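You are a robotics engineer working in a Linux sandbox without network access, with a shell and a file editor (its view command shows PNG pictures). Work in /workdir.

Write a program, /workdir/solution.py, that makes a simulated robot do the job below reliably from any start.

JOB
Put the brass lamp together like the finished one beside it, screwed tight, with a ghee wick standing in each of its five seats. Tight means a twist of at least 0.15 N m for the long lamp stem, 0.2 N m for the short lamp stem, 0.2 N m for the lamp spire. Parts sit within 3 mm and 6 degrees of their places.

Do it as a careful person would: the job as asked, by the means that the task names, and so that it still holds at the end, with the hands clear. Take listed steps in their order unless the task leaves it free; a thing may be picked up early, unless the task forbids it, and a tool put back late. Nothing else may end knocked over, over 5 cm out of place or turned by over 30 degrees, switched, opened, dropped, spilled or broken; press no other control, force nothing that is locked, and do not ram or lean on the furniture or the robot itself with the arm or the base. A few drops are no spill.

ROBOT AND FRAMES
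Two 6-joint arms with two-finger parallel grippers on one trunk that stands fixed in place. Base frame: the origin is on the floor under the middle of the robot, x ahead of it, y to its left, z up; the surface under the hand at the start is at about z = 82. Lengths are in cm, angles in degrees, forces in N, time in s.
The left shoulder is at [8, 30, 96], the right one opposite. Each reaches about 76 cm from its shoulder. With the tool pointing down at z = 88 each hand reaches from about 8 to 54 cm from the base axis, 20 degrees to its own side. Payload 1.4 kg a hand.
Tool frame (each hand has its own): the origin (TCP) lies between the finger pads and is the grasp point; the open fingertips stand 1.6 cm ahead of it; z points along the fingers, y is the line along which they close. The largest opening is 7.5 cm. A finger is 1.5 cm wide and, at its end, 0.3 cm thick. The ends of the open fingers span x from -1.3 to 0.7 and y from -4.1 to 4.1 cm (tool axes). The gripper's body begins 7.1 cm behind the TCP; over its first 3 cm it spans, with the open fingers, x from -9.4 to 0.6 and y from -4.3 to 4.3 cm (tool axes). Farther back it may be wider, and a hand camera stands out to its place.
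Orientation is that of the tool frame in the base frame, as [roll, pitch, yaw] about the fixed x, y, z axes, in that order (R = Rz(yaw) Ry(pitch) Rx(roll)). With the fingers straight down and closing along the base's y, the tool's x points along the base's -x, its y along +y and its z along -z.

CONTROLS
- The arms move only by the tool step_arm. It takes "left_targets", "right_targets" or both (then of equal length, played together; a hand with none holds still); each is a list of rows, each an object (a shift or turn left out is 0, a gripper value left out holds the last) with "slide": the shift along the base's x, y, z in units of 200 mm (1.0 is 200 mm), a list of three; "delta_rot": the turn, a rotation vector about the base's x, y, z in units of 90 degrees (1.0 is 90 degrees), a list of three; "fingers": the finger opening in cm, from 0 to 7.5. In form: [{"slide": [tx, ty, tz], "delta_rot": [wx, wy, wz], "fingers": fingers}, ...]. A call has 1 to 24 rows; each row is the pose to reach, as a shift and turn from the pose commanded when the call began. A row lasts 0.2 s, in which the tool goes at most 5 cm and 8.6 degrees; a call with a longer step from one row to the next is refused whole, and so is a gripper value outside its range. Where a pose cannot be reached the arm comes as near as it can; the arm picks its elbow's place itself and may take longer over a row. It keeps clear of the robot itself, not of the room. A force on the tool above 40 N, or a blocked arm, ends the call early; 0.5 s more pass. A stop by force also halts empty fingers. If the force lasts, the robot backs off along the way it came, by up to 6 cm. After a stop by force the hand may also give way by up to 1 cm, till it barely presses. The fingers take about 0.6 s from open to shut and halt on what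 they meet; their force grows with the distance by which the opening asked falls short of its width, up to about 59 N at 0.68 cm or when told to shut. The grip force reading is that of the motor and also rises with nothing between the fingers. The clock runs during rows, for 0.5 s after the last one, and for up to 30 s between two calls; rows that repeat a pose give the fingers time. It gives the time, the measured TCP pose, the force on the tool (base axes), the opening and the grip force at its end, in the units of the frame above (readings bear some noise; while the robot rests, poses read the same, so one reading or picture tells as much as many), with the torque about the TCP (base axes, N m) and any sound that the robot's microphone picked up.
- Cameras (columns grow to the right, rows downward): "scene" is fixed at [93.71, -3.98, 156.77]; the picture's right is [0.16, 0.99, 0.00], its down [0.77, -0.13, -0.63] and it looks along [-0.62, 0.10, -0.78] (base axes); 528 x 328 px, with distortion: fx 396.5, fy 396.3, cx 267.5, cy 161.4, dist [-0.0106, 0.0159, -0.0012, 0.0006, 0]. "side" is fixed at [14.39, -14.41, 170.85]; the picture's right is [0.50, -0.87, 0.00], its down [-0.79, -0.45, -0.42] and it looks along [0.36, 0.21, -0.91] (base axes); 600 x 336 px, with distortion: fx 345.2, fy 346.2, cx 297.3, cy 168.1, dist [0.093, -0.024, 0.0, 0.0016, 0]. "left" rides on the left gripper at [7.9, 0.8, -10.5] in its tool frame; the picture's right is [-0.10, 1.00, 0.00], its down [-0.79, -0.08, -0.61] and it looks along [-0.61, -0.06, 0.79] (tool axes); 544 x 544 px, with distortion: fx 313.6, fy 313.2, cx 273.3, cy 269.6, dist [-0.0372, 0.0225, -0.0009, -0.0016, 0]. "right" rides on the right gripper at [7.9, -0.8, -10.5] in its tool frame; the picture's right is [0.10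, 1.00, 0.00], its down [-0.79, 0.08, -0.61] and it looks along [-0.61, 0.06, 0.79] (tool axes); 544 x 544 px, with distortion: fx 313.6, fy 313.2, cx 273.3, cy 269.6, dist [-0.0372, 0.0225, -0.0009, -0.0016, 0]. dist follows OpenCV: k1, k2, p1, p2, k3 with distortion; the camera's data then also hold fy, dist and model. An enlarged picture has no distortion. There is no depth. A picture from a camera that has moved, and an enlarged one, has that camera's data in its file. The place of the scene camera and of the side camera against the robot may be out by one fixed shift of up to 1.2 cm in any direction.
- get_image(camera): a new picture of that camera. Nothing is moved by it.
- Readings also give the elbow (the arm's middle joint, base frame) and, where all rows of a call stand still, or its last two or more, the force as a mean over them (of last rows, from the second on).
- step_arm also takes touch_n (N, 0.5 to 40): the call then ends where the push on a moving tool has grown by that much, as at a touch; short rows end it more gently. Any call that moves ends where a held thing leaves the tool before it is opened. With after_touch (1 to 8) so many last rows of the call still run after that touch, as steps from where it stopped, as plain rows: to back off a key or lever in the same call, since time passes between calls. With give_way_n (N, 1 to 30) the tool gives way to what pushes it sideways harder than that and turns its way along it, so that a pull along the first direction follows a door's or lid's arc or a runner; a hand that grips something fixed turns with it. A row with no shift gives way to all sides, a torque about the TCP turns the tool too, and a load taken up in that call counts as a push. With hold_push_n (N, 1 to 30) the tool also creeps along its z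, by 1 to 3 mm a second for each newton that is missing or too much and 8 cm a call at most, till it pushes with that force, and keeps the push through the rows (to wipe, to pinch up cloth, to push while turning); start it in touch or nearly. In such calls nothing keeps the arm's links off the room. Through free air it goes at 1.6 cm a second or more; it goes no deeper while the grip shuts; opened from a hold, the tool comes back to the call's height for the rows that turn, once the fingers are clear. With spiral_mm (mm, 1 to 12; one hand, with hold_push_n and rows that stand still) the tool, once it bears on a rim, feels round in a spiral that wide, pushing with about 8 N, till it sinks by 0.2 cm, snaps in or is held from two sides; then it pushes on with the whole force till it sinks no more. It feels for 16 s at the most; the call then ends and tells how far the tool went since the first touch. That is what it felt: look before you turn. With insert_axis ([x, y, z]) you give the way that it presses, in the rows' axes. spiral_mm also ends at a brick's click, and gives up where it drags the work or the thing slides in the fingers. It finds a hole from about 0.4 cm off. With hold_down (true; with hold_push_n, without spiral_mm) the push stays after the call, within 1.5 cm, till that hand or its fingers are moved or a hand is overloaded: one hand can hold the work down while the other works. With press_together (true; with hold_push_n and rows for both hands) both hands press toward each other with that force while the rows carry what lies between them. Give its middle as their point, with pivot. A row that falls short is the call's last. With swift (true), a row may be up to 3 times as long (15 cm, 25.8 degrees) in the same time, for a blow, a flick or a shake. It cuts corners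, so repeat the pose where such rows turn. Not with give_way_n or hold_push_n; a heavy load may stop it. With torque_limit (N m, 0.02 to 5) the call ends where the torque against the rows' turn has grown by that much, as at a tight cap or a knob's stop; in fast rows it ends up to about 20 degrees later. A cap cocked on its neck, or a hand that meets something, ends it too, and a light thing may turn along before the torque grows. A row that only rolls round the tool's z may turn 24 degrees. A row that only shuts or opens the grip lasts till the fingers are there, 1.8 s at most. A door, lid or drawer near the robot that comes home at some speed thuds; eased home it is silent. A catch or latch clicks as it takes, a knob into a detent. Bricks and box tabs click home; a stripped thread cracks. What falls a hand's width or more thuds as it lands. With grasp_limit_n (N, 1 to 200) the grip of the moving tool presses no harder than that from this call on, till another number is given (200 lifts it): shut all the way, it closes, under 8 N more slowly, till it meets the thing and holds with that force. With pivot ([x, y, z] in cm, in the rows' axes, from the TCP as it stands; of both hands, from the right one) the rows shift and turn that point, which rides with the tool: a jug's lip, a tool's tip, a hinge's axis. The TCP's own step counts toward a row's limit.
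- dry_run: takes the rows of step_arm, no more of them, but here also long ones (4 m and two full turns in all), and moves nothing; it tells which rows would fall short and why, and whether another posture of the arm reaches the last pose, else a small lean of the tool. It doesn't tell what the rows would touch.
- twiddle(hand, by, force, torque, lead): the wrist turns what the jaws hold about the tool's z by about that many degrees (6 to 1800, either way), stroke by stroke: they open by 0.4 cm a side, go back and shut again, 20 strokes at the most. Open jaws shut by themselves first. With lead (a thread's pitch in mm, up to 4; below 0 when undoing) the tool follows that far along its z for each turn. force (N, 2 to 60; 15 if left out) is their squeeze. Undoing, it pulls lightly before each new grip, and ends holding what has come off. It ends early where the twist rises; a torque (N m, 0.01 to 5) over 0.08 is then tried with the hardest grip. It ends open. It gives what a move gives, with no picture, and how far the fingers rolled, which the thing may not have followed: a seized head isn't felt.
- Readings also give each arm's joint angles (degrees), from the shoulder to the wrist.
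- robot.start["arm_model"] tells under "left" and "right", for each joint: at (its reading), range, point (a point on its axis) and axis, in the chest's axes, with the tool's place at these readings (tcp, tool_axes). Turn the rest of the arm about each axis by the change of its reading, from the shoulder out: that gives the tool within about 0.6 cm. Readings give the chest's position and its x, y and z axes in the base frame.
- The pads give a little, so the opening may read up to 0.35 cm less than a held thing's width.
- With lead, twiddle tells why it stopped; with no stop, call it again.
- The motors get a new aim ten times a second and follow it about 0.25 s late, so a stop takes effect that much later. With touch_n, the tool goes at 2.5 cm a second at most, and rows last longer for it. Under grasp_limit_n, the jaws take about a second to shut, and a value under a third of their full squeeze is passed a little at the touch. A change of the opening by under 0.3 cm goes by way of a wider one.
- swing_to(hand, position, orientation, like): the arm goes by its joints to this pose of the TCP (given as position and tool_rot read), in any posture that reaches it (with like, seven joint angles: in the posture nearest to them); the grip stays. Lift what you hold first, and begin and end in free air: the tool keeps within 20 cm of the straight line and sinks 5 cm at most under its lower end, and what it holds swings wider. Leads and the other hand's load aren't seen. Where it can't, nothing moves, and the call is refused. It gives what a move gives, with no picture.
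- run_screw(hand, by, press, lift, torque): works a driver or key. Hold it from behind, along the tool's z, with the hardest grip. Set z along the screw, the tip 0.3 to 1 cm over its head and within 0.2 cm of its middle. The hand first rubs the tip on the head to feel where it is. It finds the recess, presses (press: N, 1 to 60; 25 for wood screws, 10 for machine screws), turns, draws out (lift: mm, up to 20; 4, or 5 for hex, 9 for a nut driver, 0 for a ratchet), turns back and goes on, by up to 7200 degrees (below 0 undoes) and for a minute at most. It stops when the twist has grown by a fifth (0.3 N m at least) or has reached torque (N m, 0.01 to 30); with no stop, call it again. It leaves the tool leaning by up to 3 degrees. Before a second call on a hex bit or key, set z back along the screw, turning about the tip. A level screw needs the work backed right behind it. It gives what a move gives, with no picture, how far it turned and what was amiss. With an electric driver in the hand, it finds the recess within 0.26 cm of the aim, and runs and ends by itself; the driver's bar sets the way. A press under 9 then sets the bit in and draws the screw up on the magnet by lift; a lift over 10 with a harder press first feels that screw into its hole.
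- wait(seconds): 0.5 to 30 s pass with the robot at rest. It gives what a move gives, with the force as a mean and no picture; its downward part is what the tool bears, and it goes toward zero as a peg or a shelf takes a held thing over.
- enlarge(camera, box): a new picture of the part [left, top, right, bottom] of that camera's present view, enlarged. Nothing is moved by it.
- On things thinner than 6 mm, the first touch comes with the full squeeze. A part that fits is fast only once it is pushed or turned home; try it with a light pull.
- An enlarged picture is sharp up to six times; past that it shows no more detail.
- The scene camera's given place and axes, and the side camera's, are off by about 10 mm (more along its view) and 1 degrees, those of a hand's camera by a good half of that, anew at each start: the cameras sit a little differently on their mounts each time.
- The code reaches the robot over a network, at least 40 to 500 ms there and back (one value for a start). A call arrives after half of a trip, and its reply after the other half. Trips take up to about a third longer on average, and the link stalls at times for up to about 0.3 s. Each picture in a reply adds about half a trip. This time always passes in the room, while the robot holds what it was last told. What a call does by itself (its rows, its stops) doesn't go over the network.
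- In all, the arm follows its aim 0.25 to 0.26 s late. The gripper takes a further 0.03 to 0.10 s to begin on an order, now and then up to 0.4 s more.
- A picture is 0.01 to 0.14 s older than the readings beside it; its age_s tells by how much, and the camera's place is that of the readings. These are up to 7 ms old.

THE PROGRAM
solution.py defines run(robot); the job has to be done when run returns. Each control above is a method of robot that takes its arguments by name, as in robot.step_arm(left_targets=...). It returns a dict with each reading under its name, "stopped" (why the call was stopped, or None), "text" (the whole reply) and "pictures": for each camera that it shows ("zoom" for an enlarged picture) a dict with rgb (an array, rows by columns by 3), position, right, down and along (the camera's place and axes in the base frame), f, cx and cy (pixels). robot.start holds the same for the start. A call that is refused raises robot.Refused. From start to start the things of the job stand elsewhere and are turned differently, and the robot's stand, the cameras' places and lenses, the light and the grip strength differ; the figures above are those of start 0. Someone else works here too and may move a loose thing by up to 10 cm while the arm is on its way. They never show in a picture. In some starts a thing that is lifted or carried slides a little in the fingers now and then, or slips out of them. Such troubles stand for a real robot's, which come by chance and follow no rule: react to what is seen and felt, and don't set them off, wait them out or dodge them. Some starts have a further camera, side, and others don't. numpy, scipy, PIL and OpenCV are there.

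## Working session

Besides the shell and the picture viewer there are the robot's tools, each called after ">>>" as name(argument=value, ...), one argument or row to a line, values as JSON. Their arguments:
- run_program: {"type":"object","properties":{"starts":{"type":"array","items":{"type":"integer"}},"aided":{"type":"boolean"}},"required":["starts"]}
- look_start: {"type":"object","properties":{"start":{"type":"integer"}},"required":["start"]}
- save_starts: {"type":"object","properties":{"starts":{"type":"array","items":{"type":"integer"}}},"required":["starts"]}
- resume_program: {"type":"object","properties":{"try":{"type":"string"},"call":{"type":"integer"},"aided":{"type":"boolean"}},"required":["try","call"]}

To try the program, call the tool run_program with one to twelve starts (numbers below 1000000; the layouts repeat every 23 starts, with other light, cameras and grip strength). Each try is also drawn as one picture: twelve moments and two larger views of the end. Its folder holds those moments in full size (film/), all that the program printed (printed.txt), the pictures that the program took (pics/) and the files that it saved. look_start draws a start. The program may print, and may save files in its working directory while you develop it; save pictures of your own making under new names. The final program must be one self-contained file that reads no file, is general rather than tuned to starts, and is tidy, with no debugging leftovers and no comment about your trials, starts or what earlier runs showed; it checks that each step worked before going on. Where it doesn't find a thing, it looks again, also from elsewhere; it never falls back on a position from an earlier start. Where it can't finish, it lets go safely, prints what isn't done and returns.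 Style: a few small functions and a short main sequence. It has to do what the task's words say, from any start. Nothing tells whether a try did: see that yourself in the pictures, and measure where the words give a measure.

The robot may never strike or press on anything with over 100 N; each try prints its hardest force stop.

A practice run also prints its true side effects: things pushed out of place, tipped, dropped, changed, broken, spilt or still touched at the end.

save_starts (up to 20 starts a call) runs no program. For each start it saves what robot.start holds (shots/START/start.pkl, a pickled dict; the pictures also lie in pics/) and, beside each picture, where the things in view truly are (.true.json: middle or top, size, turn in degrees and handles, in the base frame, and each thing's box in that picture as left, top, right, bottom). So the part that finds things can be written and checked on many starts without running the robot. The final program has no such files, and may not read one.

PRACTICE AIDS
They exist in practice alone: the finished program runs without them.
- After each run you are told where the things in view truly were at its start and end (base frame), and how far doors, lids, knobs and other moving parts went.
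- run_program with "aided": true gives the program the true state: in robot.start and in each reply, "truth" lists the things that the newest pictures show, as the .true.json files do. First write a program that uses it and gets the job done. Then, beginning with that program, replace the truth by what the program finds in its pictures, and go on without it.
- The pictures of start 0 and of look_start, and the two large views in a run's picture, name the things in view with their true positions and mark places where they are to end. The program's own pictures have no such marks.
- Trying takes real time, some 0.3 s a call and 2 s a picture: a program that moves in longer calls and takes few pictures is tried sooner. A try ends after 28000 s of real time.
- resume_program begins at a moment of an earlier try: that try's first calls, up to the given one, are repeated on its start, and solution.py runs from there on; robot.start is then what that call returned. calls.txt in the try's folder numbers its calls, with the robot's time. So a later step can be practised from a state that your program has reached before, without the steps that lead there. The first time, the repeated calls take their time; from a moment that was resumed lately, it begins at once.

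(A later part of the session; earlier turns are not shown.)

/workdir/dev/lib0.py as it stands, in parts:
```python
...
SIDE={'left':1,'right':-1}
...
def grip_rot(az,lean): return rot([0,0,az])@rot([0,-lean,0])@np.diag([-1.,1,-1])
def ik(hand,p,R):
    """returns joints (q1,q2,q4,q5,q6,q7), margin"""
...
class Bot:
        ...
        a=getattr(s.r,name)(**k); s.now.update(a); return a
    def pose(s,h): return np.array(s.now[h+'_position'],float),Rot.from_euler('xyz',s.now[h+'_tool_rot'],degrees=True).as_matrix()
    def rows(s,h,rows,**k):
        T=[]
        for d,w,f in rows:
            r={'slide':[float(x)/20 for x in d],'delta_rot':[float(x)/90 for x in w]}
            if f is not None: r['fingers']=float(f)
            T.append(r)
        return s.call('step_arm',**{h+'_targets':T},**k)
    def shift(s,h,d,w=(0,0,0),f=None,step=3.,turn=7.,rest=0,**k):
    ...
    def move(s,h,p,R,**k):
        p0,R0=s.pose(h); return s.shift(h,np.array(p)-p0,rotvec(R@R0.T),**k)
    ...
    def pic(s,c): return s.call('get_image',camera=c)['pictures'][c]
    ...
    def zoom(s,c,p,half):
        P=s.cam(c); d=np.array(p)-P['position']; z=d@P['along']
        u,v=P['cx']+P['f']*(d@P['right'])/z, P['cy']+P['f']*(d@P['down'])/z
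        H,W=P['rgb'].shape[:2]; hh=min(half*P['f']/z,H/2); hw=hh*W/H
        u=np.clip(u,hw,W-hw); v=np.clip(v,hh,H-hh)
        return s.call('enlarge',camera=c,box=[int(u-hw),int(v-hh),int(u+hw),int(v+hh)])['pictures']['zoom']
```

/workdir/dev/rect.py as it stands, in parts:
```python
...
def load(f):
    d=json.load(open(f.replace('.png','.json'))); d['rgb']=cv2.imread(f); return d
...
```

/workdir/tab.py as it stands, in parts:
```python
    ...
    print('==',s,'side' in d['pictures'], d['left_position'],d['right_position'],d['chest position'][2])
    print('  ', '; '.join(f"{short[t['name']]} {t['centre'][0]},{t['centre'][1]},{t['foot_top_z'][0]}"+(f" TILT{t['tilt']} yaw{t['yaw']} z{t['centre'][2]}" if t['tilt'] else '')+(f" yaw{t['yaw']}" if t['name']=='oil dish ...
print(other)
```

View /workdir/pics/m.png

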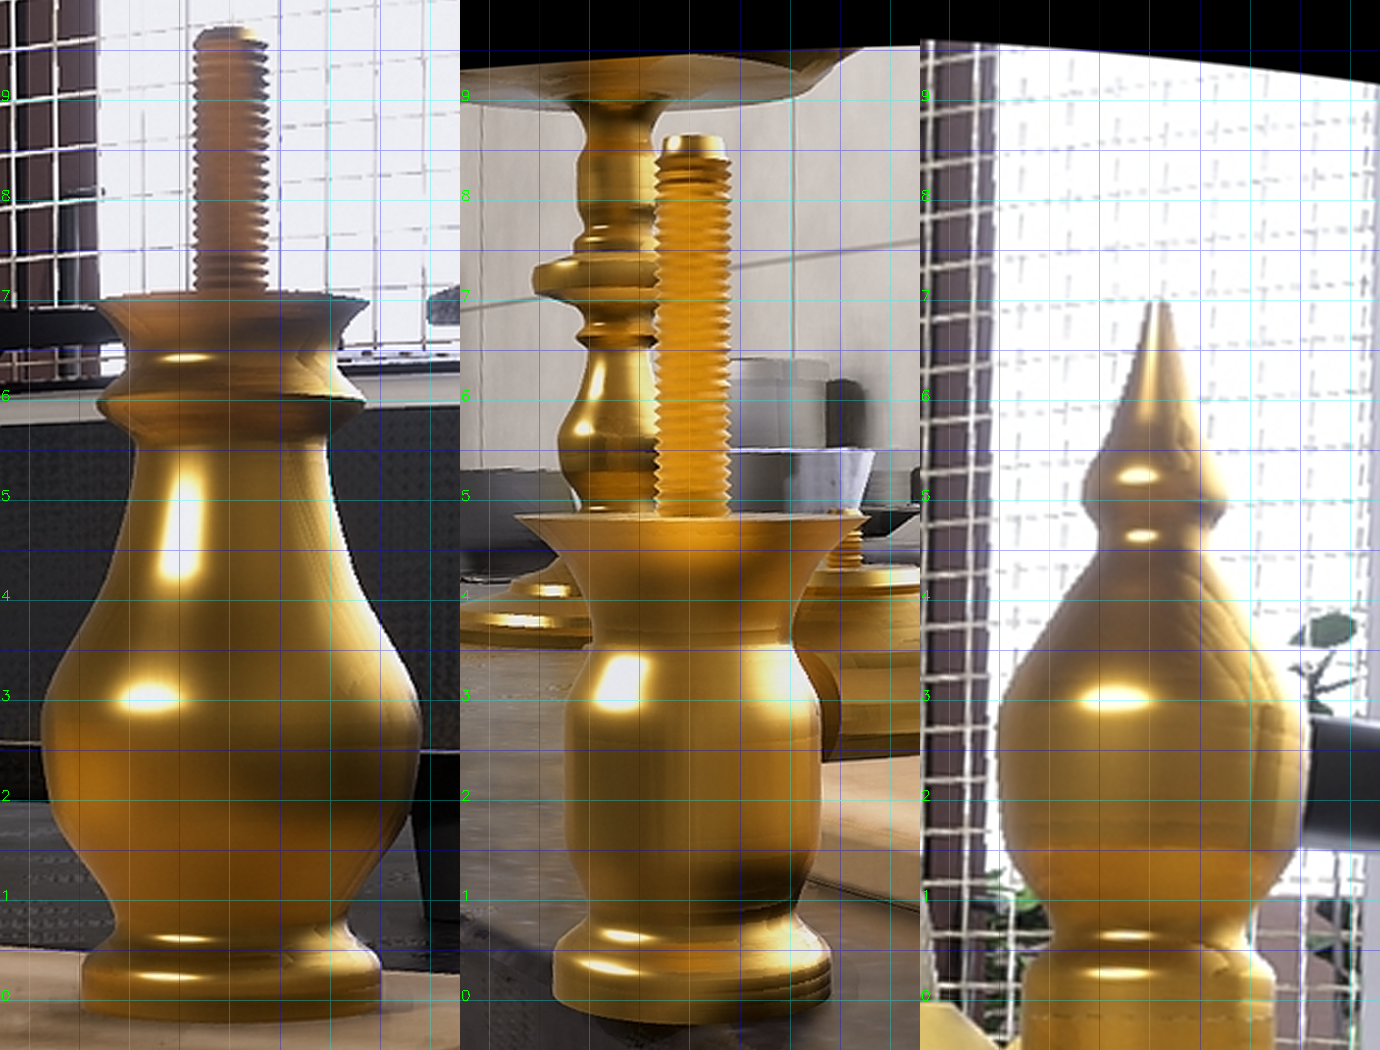

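View /workdir/pics/m2.png

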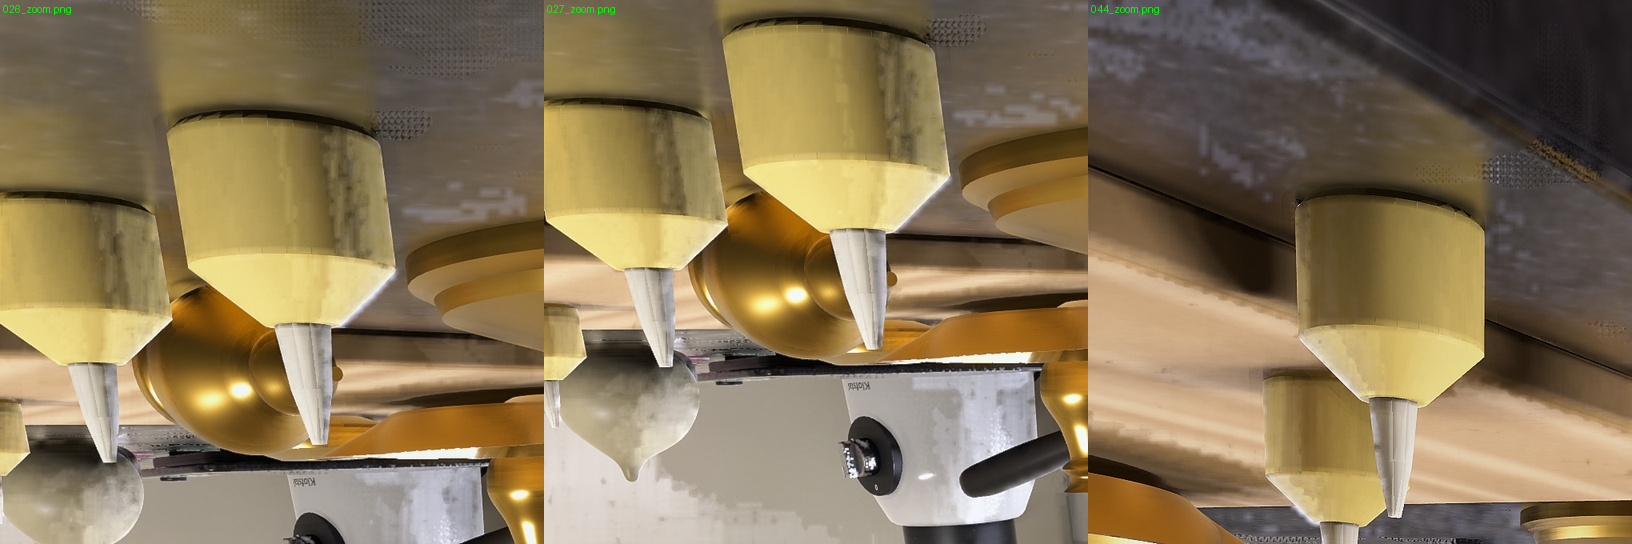

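```bash
cd /workdir; cat >> dev/lib0.py <<'E'
import pickle
class Rec(Bot):
    def __init__(s,robot): super().__init__(robot); s.log=[]
    def call(s,name,**k):
        a=super().call(name,**k)
        if a.get('pictures'):
            s.log.append(dict(cam=k.get('camera'),pic=list(a['pictures'].values())[0],now={x:y for x,y in s.now.items() if x not in('pictures','text','arm_model')},tag=getattr(s,'tag','')))
        return a
    def save(s): pickle.dump(dict(start=s.r.start,log=s.log),open('log.pkl','wb'))
E
cat > solution.py <<'E'
import sys; sys.path.insert(0,'/workdir/dev')
from lib0 import *
def run(robot):
    b=Rec(robot)
    T={t['name']:np.array(t['centre']) for t in robot.start['truth']}
    def go(h,p,az,lean):
        R=grip_rot(az,lean); m=ik(h,np.array(p),R)[1]
        if m<3: print('skip',h,p,az,lean); return False
        b.move(h,p,R); return True
    b.shift('left',[-3,0,9]); b.shift('right',[-3,0,9])
    go('left',[28,32,100],0,10); go('right',[28,-32,100],0,10)
    b.tag='fixed'
    for c in ('scene','side'):
        b.pic(c)
        for n,hf in (('oil dish',9),('lamp foot',7),('lamp collar',6),('short lamp stem',6),('lamp spire',6)): b.zoom(c,T[n],hf)
    D=T['oil dish']
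    for h in ('right','left'):
        sg=SIDE[h]
        b.tag='pose'
        for p,az,lean in (([38,10*sg,99],-30*sg,10),([38,10*sg,99],-70*sg,15),([38,10*sg,99],20*sg,15),([44,4*sg,99],-30*sg,30),([44,4*sg,99],-30*sg,55),([44,4*sg,99],-75*sg,50),([44,4*sg,99],15*sg,50),([44,4*sg,105],-30*sg,45),([30,12*sg,97],-20*sg,30),([30,12*sg,97],-20*sg,-10),([D[0],D[1],97],-30*sg,45),([46,15*sg,98],-20*sg,25),([46,15*sg,98],-70*sg,35)):
            if go(h,p,az,lean): b.pic(h)
        go(h,[45,3*sg,96],-30*sg,18)
        b.tag='dish'; b.zoom(h,D,9.5)
        for f in (7.5,5,2.5,0.5):
            b.rows(h,[([0,0,0],[0,0,0],f)]); b.tag='finger'; b.pic(h)
        b.rows(h,[([0,0,0],[0,0,0],7.5)])
        go(h,[40,8*sg,100],-60*sg,60)
        for c in ('scene','side'): b.tag='hand'+h; b.zoom(c,b.pose(h)[0]-4*b.pose(h)[1][:,2],9)
        go(h,[28,32*sg,100],0,10)
    go('left',[36,6,102],-45,80); go('right',[30,-5,102],45,50)
    b.tag='other'; b.pic('right'); b.pic('left')
    b.rows('left',[([0,0,0],[0,0,0],0)]); b.pic('right')
    b.save()
E
```

```text
(no output)
```

>>> run_program(
  starts=[0,13],
  aided=true,
)

```text
start 0: the program ran to its end; ended at 96 s after 100 calls; force stops 0; side effects: none; picture: runs/006_start0/film.png
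truly, at the start (base frame, cm): lamp foot middle [54.4, 23.5, 84.2], turned 71.0 degrees; lamp collar middle [52.5, -14.0, 83.6], turned -90.0 degrees; oil dish middle [55.9, -2.2, 84.2], turned -70.0 degrees; ghee wick middle [39.0, 11.6, 83.6], turned -46.0 degrees; ghee wick middle [39.7, 1.7, 84.5], turned -69.0 degrees; ghee wick middle [42.4, -3.1, 84.5], turned 118.0 degrees; ghee wick middle [42.6, -11.3, 84.5], turned 125.0 degrees; ghee wick middle [39.0, -18.2, 84.5], turned -35.0 degrees; long lamp stem middle [60.1, -17.9, 87.7], turned 178.0 degrees; short lamp stem middle [39.0, 21.5, 86.3], turned 31.0 degrees; lamp spire middle [34.6, 1.9, 85.5], turned -158.0 degrees; finished brass lamp middle [53.3, 43.1, 95.1], turned -101.0 degrees; onion middle [53.0, -53.0, 85.9], turned -90.0 degrees; lamp board middle [51.5, -6.0, 82.4], turned -90.0 degrees; ginger root middle [46.0, -59.0, 83.4], turned -10.0 degrees; garlic bulb middle [56.0, -60.0, 84.6], turned -50.0 degrees
truly, at the end (base frame, cm): lamp foot middle [54.4, 23.5, 84.2], turned 71.0 degrees; lamp collar middle [52.5, -14.0, 83.6], turned -90.0 degrees; oil dish middle [55.9, -2.2, 84.2], turned -70.0 degrees; ghee wick middle [39.0, 11.6, 83.6], turned -46.0 degrees; ghee wick middle [39.7, 1.7, 84.5], turned -69.0 degrees; ghee wick middle [42.4, -3.1, 84.5], turned 118.0 degrees; ghee wick middle [42.6, -11.3, 84.5], turned 125.0 degrees; ghee wick middle [39.0, -18.2, 84.5], turned -35.0 degrees; long lamp stem middle [60.1, -17.9, 87.7], turned 178.0 degrees; short lamp stem middle [39.0, 21.5, 86.3], turned 31.0 degrees; lamp spire middle [34.6, 1.9, 85.5], turned -158.0 degrees; lamp board middle [51.5, -6.0, 82.4], turned -90.0 degrees; finished brass lamp middle [53.3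, 43.1, 95.1], turned -101.0 degrees; right burner knob middle [76.6, 5.9, 87.3], turned to 0.0 degrees (shut 0.0, open 180.0)
truly, parts that move: right burner knob turns from 0 (shut) to 180 (open) degrees: 0 at the start, 0 to 0 on the way, 0 at the end; lighter button slides from 0 (shut) to 14 (open) mm: -0 at the start, -0 to -0 on the way, -0 at the end
skip right [30, -12, 97] 20 -10
skip left [30, 12, 97] -20 -10

start 13: the program ran to its end; ended at 118 s after 100 calls; force stops 0; side effects: none; picture: runs/006_start13/film.png
truly, at the start (base frame, cm): lamp foot middle [46.2, 28.0, 84.2], turned -179.0 degrees; lamp collar middle [47.5, -9.0, 83.6], turned -90.0 degrees; oil dish middle [50.9, 2.8, 84.2], turned -70.0 degrees; ghee wick middle [30.5, 16.4, 83.6], turned 30.0 degrees; ghee wick middle [33.1, 7.6, 84.5], turned -33.0 degrees; ghee wick middle [29.3, -0.4, 83.6], turned -5.0 degrees; ghee wick middle [33.3, -7.3, 84.5], turned -105.0 degrees; ghee wick middle [36.8, -16.4, 82.8], turned 169.0 degrees; long lamp stem middle [56.5, -9.8, 87.7], turned -90.0 degrees; short lamp stem middle [36.1, 19.7, 86.3], turned 177.0 degrees; lamp spire middle [36.4, 13.9, 85.5], turned -98.0 degrees; onion middle [48.0, -48.0, 85.9], turned -90.0 degrees; finished brass lamp middle [51.7, 50.1, 95.1], turned -62.0 degrees; ginger root middle [41.0, -54.0, 83.4], turned -10.0 degrees; lamp board middle [46.5, -1.0, 82.4], turned -90.0 degrees; milk pan middle [70.0, -29.0, 86.9], turned -110.0 degrees
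truly, at the end (base frame, cm): lamp foot middle [46.2, 28.0, 84.2], turned -179.0 degrees; lamp collar middle [47.5, -9.0, 83.6], turned -90.0 degrees; oil dish middle [50.9, 2.8, 84.2], turned -70.0 degrees; ghee wick middle [30.5, 16.4, 83.6], turned 30.0 degrees; ghee wick middle [33.1, 7.6, 84.5], turned -33.0 degrees; ghee wick middle [29.3, -0.4, 83.6], turned -5.0 degrees; ghee wick middle [33.3, -7.3, 84.5], turned -105.0 degrees; ghee wick middle [36.8, -16.4, 82.8], turned 169.0 degrees; long lamp stem middle [56.5, -9.8, 87.7], turned -90.0 degrees; short lamp stem middle [36.1, 19.7, 86.3], turned 177.0 degrees; lamp spire middle [36.4, 13.9, 85.5], turned -98.0 degrees; lamp board middle [46.5, -1.0, 82.4], turned -90.0 degrees; right burner knob middle [71.6, 10.9, 87.3], turned to 0.0 degrees (shut 0.0, open 180.0)
truly, parts that move: right burner knob turns from 0 (shut) to 180 (open) degrees: 0 at the start, 0 to 0 on the way, 0 at the end; lighter button slides from 0 (shut) to 14 (open) mm: -0 at the start, -0 to -0 on the way, -0 at the end
skip right [30, -12, 97] 20 -10
skip left [30, 12, 97] -20 -10
```

```bash
cd /workdir; mkdir -p dev/src; cat > dev/src/a_geometry.py <<'E'
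import itertools

import cv2
import numpy as np
from scipy.spatial import ConvexHull
from scipy.spatial.transform import Rotation

UP = np.array([0.0, 0.0, 1.0])


# ---------------------------------------------------------------- geometry (cm, degrees)

def norm(v):
    return np.linalg.norm(v, axis=-1)


def unit(v):
    return v / np.maximum(norm(v), 1e-9)[..., None]


def dot(a, b):
    return np.einsum("...i,...i->...", a, b)


def turn(vector):
    return Rotation.from_rotvec(vector, degrees=True).as_matrix()


def turn_vector(matrix):
    return Rotation.from_matrix(matrix).as_rotvec(degrees=True)


def turn_between(a, b):
    """The shortest turn, as a vector, that takes direction a to direction b."""
    axis = np.cross(a, b)
    return unit(axis) * np.degrees(np.arctan2(norm(axis), a @ b))


def bearing(v):
    return np.degrees(np.arctan2(v[1], v[0]))


def pose(place=(0, 0, 0), axes=np.eye(3)):
    T = np.eye(4)
    T[:3, :3], T[:3, 3] = axes, place
    return T


def inverse(T):
    return pose(-T[:3, 3] @ T[:3, :3], T[:3, :3].T)


def outer(T, points):
    return np.asarray(points, float) @ T[:3, :3].T + T[:3, 3]


def inner(T, points):
    return (points - T[:3, 3]) @ T[:3, :3]


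def moved(T, shift=(0, 0, 0), by=(0, 0, 0), about=None):
    """Pose T turned about a point (its own origin by default), then shifted."""
    about = T[:3, 3] if about is None else about
    R = turn(by)
    return pose(about + R @ (T[:3, 3] - about) + shift, R @ T[:3, :3])


def difference(goal, T):
    return goal[:3, 3] - T[:3, 3], turn_vector(goal[:3, :3] @ T[:3, :3].T)


def ring(r, z, angles):
    return np.stack(np.broadcast_arrays(r * np.cos(angles), r * np.sin(angles), z), -1)


class Lathe:
    """A turned solid, given by its (radius, height) profile with the material on the left."""

    def __init__(self, *profile, at=(0, 0, 0)):
        self.at = np.array(at, float)
        self.profile = np.array(profile, float)
        self.start, self.span = self.profile[:-1], np.diff(self.profile, axis=0)
        self.normal = unit(self.span[:, ::-1] * [1, -1])
        counts = np.ceil(norm(self.span) / 0.16).astype(int)
        self.band = np.repeat(np.arange(len(counts)), counts)
        share = np.concatenate([(np.arange(n) + 0.5) / n for n in counts])
        self.flank = self.start[self.band] + share[:, None] * self.span[self.band]
        counts = np.minimum(self.start[:, 0] * 36, 120).astype(int)
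        self.corner = np.repeat(np.arange(len(counts)), counts)
        self.angle = np.concatenate([np.linspace(0, 2 * np.pi, n, endpoint=False) for n in counts])

    def flank_edges(self, eye):
        (r, z), (nr, nz) = self.flank.T, self.normal[self.band].T
        cosine = (nr * r + nz * (z - eye[2])) / (nr * norm(eye[:2]) + 1e-9)
        seen = np.tile(np.flatnonzero(abs(cosine) < 0.97), 2)
        sign = np.repeat([1, -1], len(seen) // 2)
        angle = np.arctan2(eye[1], eye[0]) + sign * np.arccos(cosine[seen])
        return ring(r[seen], z[seen], angle), ring(nr[seen], nz[seen], angle), np.ones(len(seen), bool)

    def corner_edges(self, eye):
        points = ring(*self.start[self.corner].T, self.angle)
        before, after = self.normal[self.corner - 1], self.normal[self.corner]
        facing = [dot(ring(*n.T, self.angle), eye - points) > 0 for n in (before, after)]
        convex = before[:, 0] * after[:, 1] > before[:, 1] * after[:, 0]
        rim = (facing[0] != facing[1]) & convex
        seen = rim | (facing[0] & facing[1] & (dot(before, after) < 0.72))
        across = unit(np.cross(ring(1, 0, self.angle + np.pi / 2), eye - points))
        across *= np.where(dot(across, ring(*(before + after).T, self.angle)) < 0, -1, 1)[:, None]
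        return points[seen], across[seen], rim[seen]

    def edges(self, eye):
        """Edge points as seen from eye, their outward directions, and which lie on a silhouette."""
        both = self.flank_edges(eye - self.at), self.corner_edges(eye - self.at)
        points, across, rim = (np.concatenate(x) for x in zip(*both))
        return points + self.at, across, rim

    def hides(self, points, eye):
        p, d = points - self.at, unit(eye - points)
        nr, nz = self.normal.T
        level = dot(self.normal, self.start) - nz * p[:, 2:]
        a = nr ** 2 * (1 - d[:, 2:] ** 2) - (nz * d[:, 2:]) ** 2 + 1e-12
        b = nr ** 2 * dot(p[:, :2], d[:, :2])[:, None] + level * nz * d[:, 2:]
        c = nr ** 2 * dot(p[:, :2], p[:, :2])[:, None] - level ** 2
        root = np.sqrt(np.maximum(b * b - a * c, 0))
        t = np.stack([-b - root, -b + root]) / a
        hit = p[:, None] + t[..., None] * d[:, None]
        off = np.stack([np.hypot(hit[..., 0], hit[..., 1]), hit[..., 2]], -1) - self.start
        share = dot(off, self.span) / dot(self.span, self.span)
        real = (abs(dot(off, self.normal)) < 1e-3) & (abs(share - 0.5) <= 0.5)
        return (real & (t > 0.12) & (t < norm(eye - points)[:, None])).any((0, 2))


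class Block:
    """A convex solid, given by its corners."""

    def __init__(self, corners):
        self.corners = np.array(corners, float)
        self.planes = np.unique(ConvexHull(self.corners).equations.round(5), axis=0)

    def distance(self, points):
        return (points @ self.planes[:, :3].T + self.planes[:, 3]).max(-1)

    def hides(self, points, eye):
        height = points @ self.planes[:, :3].T + self.planes[:, 3]
        slope = (eye - points) @ self.planes[:, :3].T + 1e-12
        enter = np.where(slope < 0, -height / slope, 0).max(1)
        leave = np.where(slope > 0, -height / slope, 1).min(1)
        return np.maximum(enter, 0) < np.minimum(leave, 1)
E
cat > dev/v0.py <<'E'
exec(open('/workdir/dev/src/a_geometry.py').read())
import pickle,json
np.set_printoptions(precision=2,suppress=True,linewidth=200)
PROF=dict(
long=[(0,0),(1.5,0),(1.5,0.35),(1.15,0.75),(1.3,1.1),(1.65,1.7),(1.87,2.3),(1.9,2.8),(1.78,3.25),(1.3,4.05),(1.07,4.75),(0.97,5.55),(1.33,5.95),(1.03,6.5),(1.35,7.0),(0.37,7.0),(0.37,9.5),(0.3,9.7),(0,9.7)],
short=[(0,0),(1.4,0),(1.4,0.35),(1.05,0.75),(1.28,1.45),(1.3,2.8),(1.0,3.6),(1.15,4.15),(1.4,4.5),(1.8,4.8),(0.37,4.8),(0.37,8.4),(0.3,8.6),(0,8.6)],
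spire=[(0,0),(1.25,0),(1.25,0.3),(0.97,0.65),(1.35,1.3),(1.55,1.9),(1.55,2.8),(1.35,3.3),(0.85,4.1),(0.5,4.6),(0.72,4.95),(0.65,5.3),(0.4,5.7),(0.1,7.0),(0,7)],
wick=[(0,0),(1.1,0),(1.1,1.4),(0.4,2.05),(0.28,2.05),(0.08,3.3),(0,3.3)],
collar=[(0.45,0),(1.5,0),(2.6,0.4),(2.7,0.75),(2.6,1.1),(1.5,1.5),(0.55,1.5),(0.45,0)],
foot=[(0,0),(5.6,0),(5.6,0.35),(5.2,0.45),(5.15,0.8),(3.5,1.5),(3.4,1.8),(2.2,2.4),(1.6,3.0),(1.75,3.15),(1.6,3.3),(0.37,3.3),(0.37,4.2),(0.3,4.4),(0,4.4)],
dish=[(0.45,0),(6.2,0),(7.2,1.5),(6.9,1.5),(6.1,0.25),(1.3,0.25),(1.3,2.6),(0.45,2.6),(0.45,0)],
seat=[(1.45,0.25),(1.45,0.7),(1.25,0.7),(1.25,0.25),(1.45,0.25)])
import os
if os.path.exists('/workdir/dev/prof.json'): PROF=json.load(open('/workdir/dev/prof.json'))
SEAT=PROF.get('seatr',[[4.4,0]])
def shapes():
    S={k:[Lathe(*v)] for k,v in PROF.items() if k[:4]!='seat'}
    S['dish']+=[Lathe(*PROF['seat'],at=ring(SEAT[0][0],0,np.radians(72*i))) for i in range(5)]
    return S
SHAPES=shapes()
NAMES={'lamp foot':'foot','lamp collar':'collar','oil dish':'dish','ghee wick':'wick','long lamp stem':'long','short lamp stem':'short','lamp spire':'spire'}
class Thing:
    def __init__(s,kind,T): s.kind,s.T=kind,T
    def edges(s,eye):
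        e=inner(s.T,eye)
        P,m,rim=(np.concatenate(x) for x in zip(*(l.edges(e) for l in SHAPES[s.kind])))
        return outer(s.T,P),m@s.T[:3,:3].T,rim
    def hides(s,P,eye):
        c=outer(s.T,[0,0,3]); d=unit(eye-P); near=norm(np.cross(c-P,d))<8
        h=np.zeros(len(P),bool)
        if near.any(): h[near]=np.any([l.hides(inner(s.T,P[near]),inner(s.T,eye)) for l in SHAPES[s.kind]],0)
        return h
class Cam:
    def __init__(s,p): s.T=pose(p['position'],Rotation.from_matrix(np.array([p['right'],p['down'],p['along']]).T).as_matrix())
class View:
    def __init__(s,p,cam=None):
        s.camera=cam or Cam(p); s.f=p['f']; s.c=np.array([p['cx'],p['cy']]); rgb=p['rgb']
        if 'dist' in p:
            K=np.array([[s.f,0,s.c[0]],[0,p['fy'],s.c[1]],[0,0,1]]); N=K.copy(); N[1,1]=s.f
            rgb=cv2.undistort(rgb,K,np.array(p['dist'],float),None,N)
        s.rgb=rgb
        t=cv2.GaussianBlur(rgb.astype('f4')@np.array([[.25,.25,.1],[.5,.5,-1],[1,-1,0]],'f4').T,(0,0),.9)
        s.tone=t; s.gx=cv2.Sobel(t,-1,1,0,scale=1/8); s.gy=cv2.Sobel(t,-1,0,1,scale=1/8)
    def project(s,P):
        q=inner(s.camera.T,P); return s.c+s.f*q[...,:2]/np.maximum(q[...,2:],.1)
    def look(s,img,uv):
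        uv=uv.astype('f4'); return cv2.remap(img,uv.reshape(len(uv),-1,2),None,cv2.INTER_LINEAR).reshape(uv.shape[:-1]+img.shape[2:])
    def visible(s,t,others):
        eye=s.camera.T[:3,3]; P,m,rim=t.edges(eye); uv=s.project(P)
        ok=((uv>3)&(uv<np.array(s.rgb.shape[1::-1])-4)).all(1)
        for o in others:
            if ok.any(): ok[ok]=~o.hides((P+.015*m)[ok],eye)
        return P[ok],m[ok],rim[ok]
    def offsets(s,P,m,rim,w):
        uv=s.project(P); d=(s.project(P+.01*m)-uv)*100; scale=norm(d); n=unit(d); tg=n[:,::-1]*[1,-1]
        k=np.arange(-w-1,w+2)
        g=uv[:,None,None]+k[None,:,None,None]*n[:,None,None]+np.array([-1.5,0,1.5])[None,None,:,None]*tg[:,None,None]
        G=np.stack([s.look(s.gx,g).mean(2),s.look(s.gy,g).mean(2)],-1)
        ac=dot(G,n[:,None,None]); al=norm(dot(G,tg[:,None,None]))
        st=norm(ac)
        val=np.maximum(st-al-0.5*rim[:,None]*ac[...,1],0)
        peak=(st[:,1:-1]>=st[:,:-2])&(st[:,1:-1]>st[:,2:])
        sc=peak*(val/(val+6)*np.exp(-.5*(k/w)**2))[:,1:-1]
        j=sc.argmax(1); i=np.arange(len(P)); a,b,c=st[i,j],st[i,j+1],st[i,j+2]
        off=k[j+1]+np.clip(.5*(a-c)/np.minimum(a-2*b+c,-1e-6),-.5,.5)
        inside=s.look(s.tone,(uv+(off[:,None]-2.5)*n)[:,None])[:,0]
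        return off,sc[i,j]*((inside[:,1]>12)|(inside[:,0]>120)),scale
def adjust(views,things,free,reach=(10,7,5,3,3,2,2),others=None,collect=None):
    keys=list(free); sig=np.concatenate([np.maximum(free[k],1e-4) for k in keys]); x=np.zeros(len(sig))
    for w in reach:
        H=np.diag(sig**-2.); g=-x/sig**2; obs=[]
        for v in views:
            for t in things:
                P,m,rim=v.visible(t,others or things)
                if len(P)<8: continue
                off,wt,scale=v.offsets(P,m,rim,w)
                wt=wt/(1+(off/(.35*w))**2)*np.where(rim,1,.5)
                J=np.zeros((len(P),len(sig)))
                for o,sg in ((t,1),(v.camera,-1)):
                    if o in free:
                        i=6*keys.index(o); J[:,i:i+6]=sg*np.c_[m,np.radians(np.cross(P-o.T[:3,3],m))]*scale[:,None]
                H+=J.T@(J*wt[:,None])/w**2; g+=J.T@(off*wt)/w**2
                obs.append((v,t,P,m,off,wt,scale,J))
        st=np.linalg.solve(H,g); x+=st
        for o,d in zip(keys,st.reshape(-1,6)): o.T=moved(o.T,d[:3],d[3:])
    return obs
def field(v,blur):
    if not hasattr(v,'F'): v.F={}
    if blur not in v.F:
        xx,yy,xy=dot(v.gx,v.gx),dot(v.gy,v.gy),dot(v.gx,v.gy); e=xx+yy+9
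        warm=np.clip(cv2.dilate(v.tone[...,1],np.ones((5,5)))/25-.3,0,1)
        F=np.dstack([(xx-yy)/e,2*xy/e,v.gx[...,1]/np.sqrt(e),v.gy[...,1]/np.sqrt(e)])*warm[...,None]
        v.F[blur]=cv2.GaussianBlur(F,(0,0),blur)
    return v.F[blur]
def search_cam(v,things,sig,blurs=(8,8,6,5,4,3,2),N=1500,seed=0,views=None):
    rng=np.random.default_rng(seed); T0=v.camera.T.copy(); mu=np.zeros(6); sig=np.array(sig,float); C=np.diag(sig**2)
    for bl in blurs:
        X=rng.multivariate_normal(mu,C,N); X[0]=mu; sc=0
        R=turn(X[:,3:])@T0[:3,:3]
        for u in views or [v]:
            P,m,rim=(np.concatenate(x) for x in zip(*(u.visible(t,[t]) for t in things)))
            k=rng.permutation(np.flatnonzero(rim))[:400]; P,m,rim=P[k],m[k],rim[k]
            if len(P)<5: continue
            n=unit(u.project(P+.01*m)-u.project(P))
            W=np.c_[n[:,0]**2-n[:,1]**2,2*n[:,0]*n[:,1],-n*rim[:,None]]
            q=(P[None]-(T0[:3,3]+X[:,:3])[:,None])@R
            sc=sc+dot(u.look(field(u,bl),u.c+u.f*q[...,:2]/q[...,2:]),W).mean(1)
        if np.isscalar(sc): return 0
        top=X[np.argsort(-sc)[:N//40]]; mu=top[:5].mean(0); C=np.cov(top.T)*1.2+np.diag((sig*.02)**2)
        v.camera.T=moved(T0,mu[:3],mu[3:])
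    return sc.max()
def draw(v,things,S=1):
    im=cv2.resize(v.rgb[...,::-1],None,fx=S,fy=S,interpolation=cv2.INTER_CUBIC)
    for t in things:
        P,m,rim=v.visible(t,things)
        for (x,y),r in zip((v.project(P)+.5)*S-.5,rim): im[int(round(y)),int(round(x))]=(255,0,0) if r else (255,0,255)
    return im
def truth_things(truth,fin=True):
    out=[]
    for t in truth:
        if t['name'] in NAMES and t['tilt']==0:
            T=pose([*t['centre'][:2],t['foot_top_z'][0]],turn([0,0,t['yaw']]))
            if t['name']=='oil dish': T=T@pose([-.5,0,0])
            out.append(Thing(NAMES[t['name']],T))
        if t['name']=='finished brass lamp' and fin:
            T=pose([*t['centre'][:2],82],turn([0,0,t['yaw']]))@pose([-.5,0,0])
            for k,z in (('foot',0),('long',3.3),('collar',10.3),('short',11.8),('dish',16.6),('spire',19.2)):
                out.append(Thing(k,T@pose([0,0,z]))); out[-1].fin=1
    return out
def mont(ims,cols,f='/workdir/pics/m.png'):
    h=max(i.shape[0] for i in ims); w=max(i.shape[1] for i in ims)
    W=np.zeros((h*((len(ims)+cols-1)//cols),w*cols,3),'u1')
    for k,i in enumerate(ims): W[k//cols*h:k//cols*h+i.shape[0],k%cols*w:k%cols*w+i.shape[1]]=i
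    cv2.imwrite(f,W)
E
```

```text
(no output)
```

```bash
cd /workdir/dev; sed -i "s/T=T@pose(\[-.5,0,0\])/T=T@pose([0,-.7,0],turn([0,0,90]))/; s/@pose(\[-.5,0,0\])/@pose([0,-.7,0],turn([0,0,90]))/" v0.py; cat > t1.py <<'E'
from v0 import *
L=pickle.load(open('../runs/006_start0/log.pkl','rb')); th=truth_things(L['start']['truth'])
ims=[]
for e in [x for x in L['log'] if x['tag']=='dish']:
    v=View(e['pic']); print(search_cam(v,th,[.7,.7,.7,3,3,3]))
    adjust([v],th,{v.camera:[1,1,1,3,3,3]})
    ims.append(draw(v,th,1.5))
mont(ims,2)
mont([e['pic']['rgb'][...,::-1] for e in L['log'] if e['tag'] in('other',)]+[e['pic']['rgb'][...,::-1] for e in L['log'] if e['tag'] in('finger',)][:4:3]+[e['pic']['rgb'][...,::-1] for e in L['log'] if e['tag'] in('handright',)][:1],3,'../pics/m2.png')
E
python3 t1.py
```

```text
0.35554439731758836
0.36335006384837176
```

View /workdir/pics/m.png

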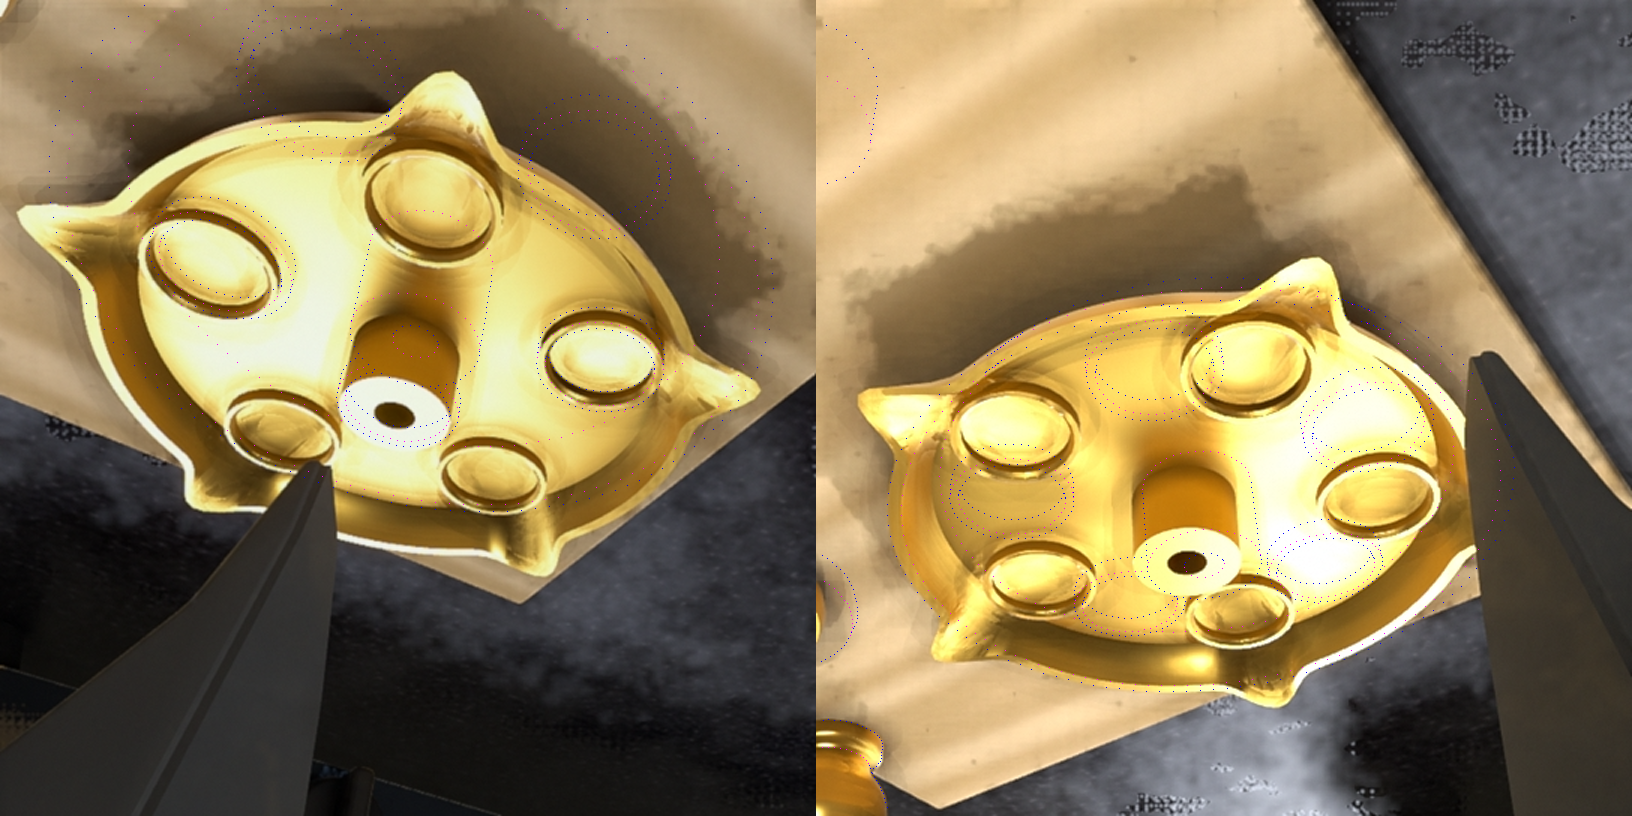

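View /workdir/pics/m2.png

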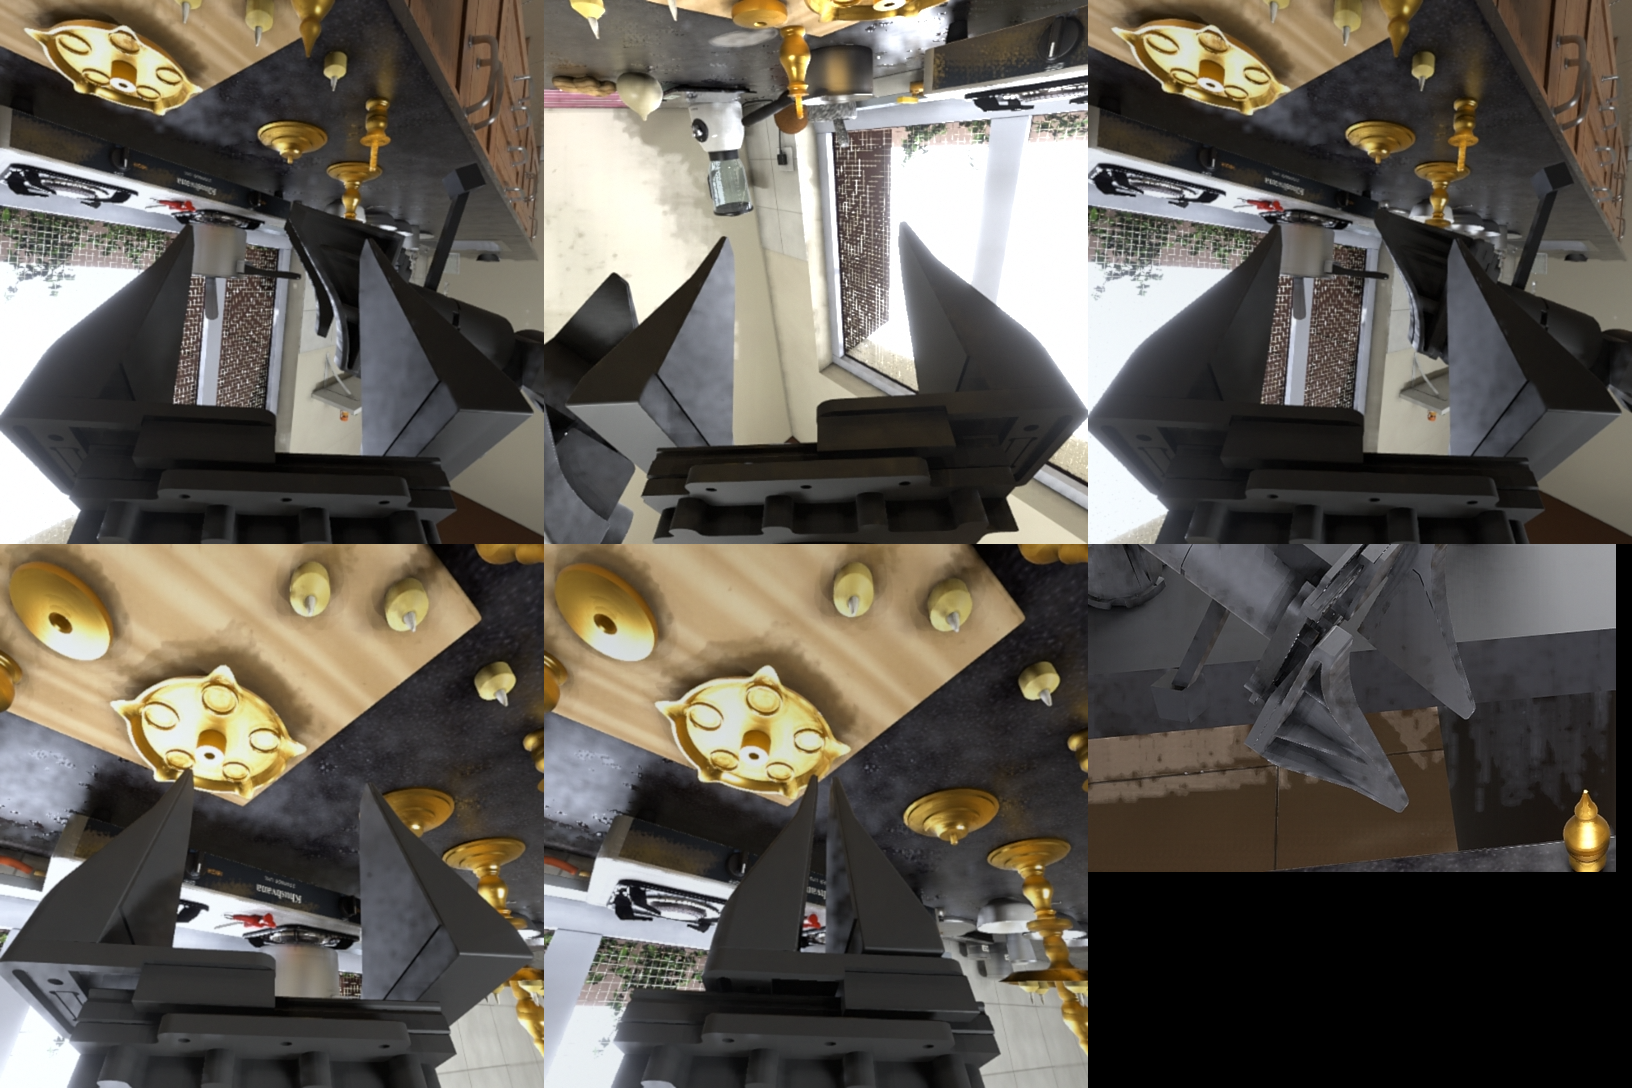

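```bash
cd /workdir/dev; cat > t2.py <<'E'
from v0 import *
ims=[]
for s in (0,3,6,9,11,12,16,19):
    d=pickle.load(open(f'../shots/{s}/start.pkl','rb'))
    tr=json.load(open(f'../shots/{s}/pics/000_scene.true.json'))['things']
    c=[t for t in tr if t['name']=='oil dish'][0]['centre']
    for cam in ('scene','side'):
        v=View(d['pictures'][cam]); u=v.project(np.array(c)+[-8,4,0])
        im=cv2.getRectSubPix(v.rgb,(280,170),tuple(u))
        r,g,b=cv2.GaussianBlur(im.astype('f4'),(0,0),.6).transpose(2,0,1)
        Y=(g-b)/(r+25)
        ims.append(cv2.applyColorMap(np.clip(Y/.6*255,0,255).astype('u1'),cv2.COLORMAP_TURBO))
mont(ims,4)
E
python3 t2.py
```

```text
(no output)
```

View /workdir/pics/m.png

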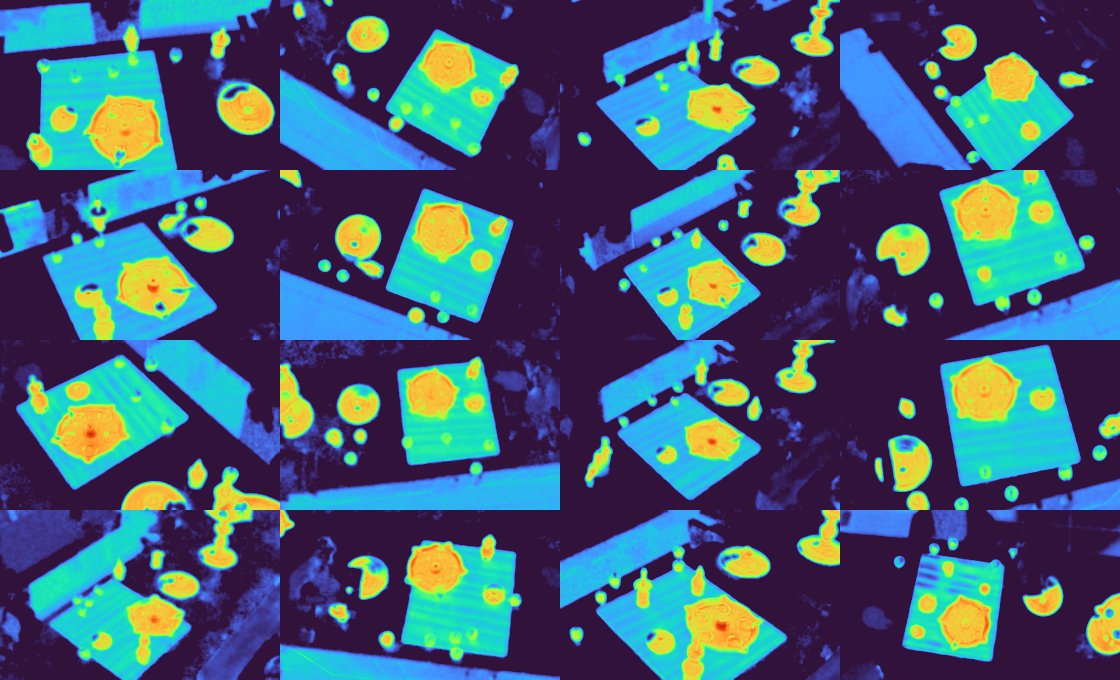

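```bash
cd /workdir/dev; sed -i 's|Y=(g-b)/(r+25)|Y=(g-b-.8*(r-g))/(r+25)*1.5|' t2.py; python3 t2.py
```

```text
(no output)
```

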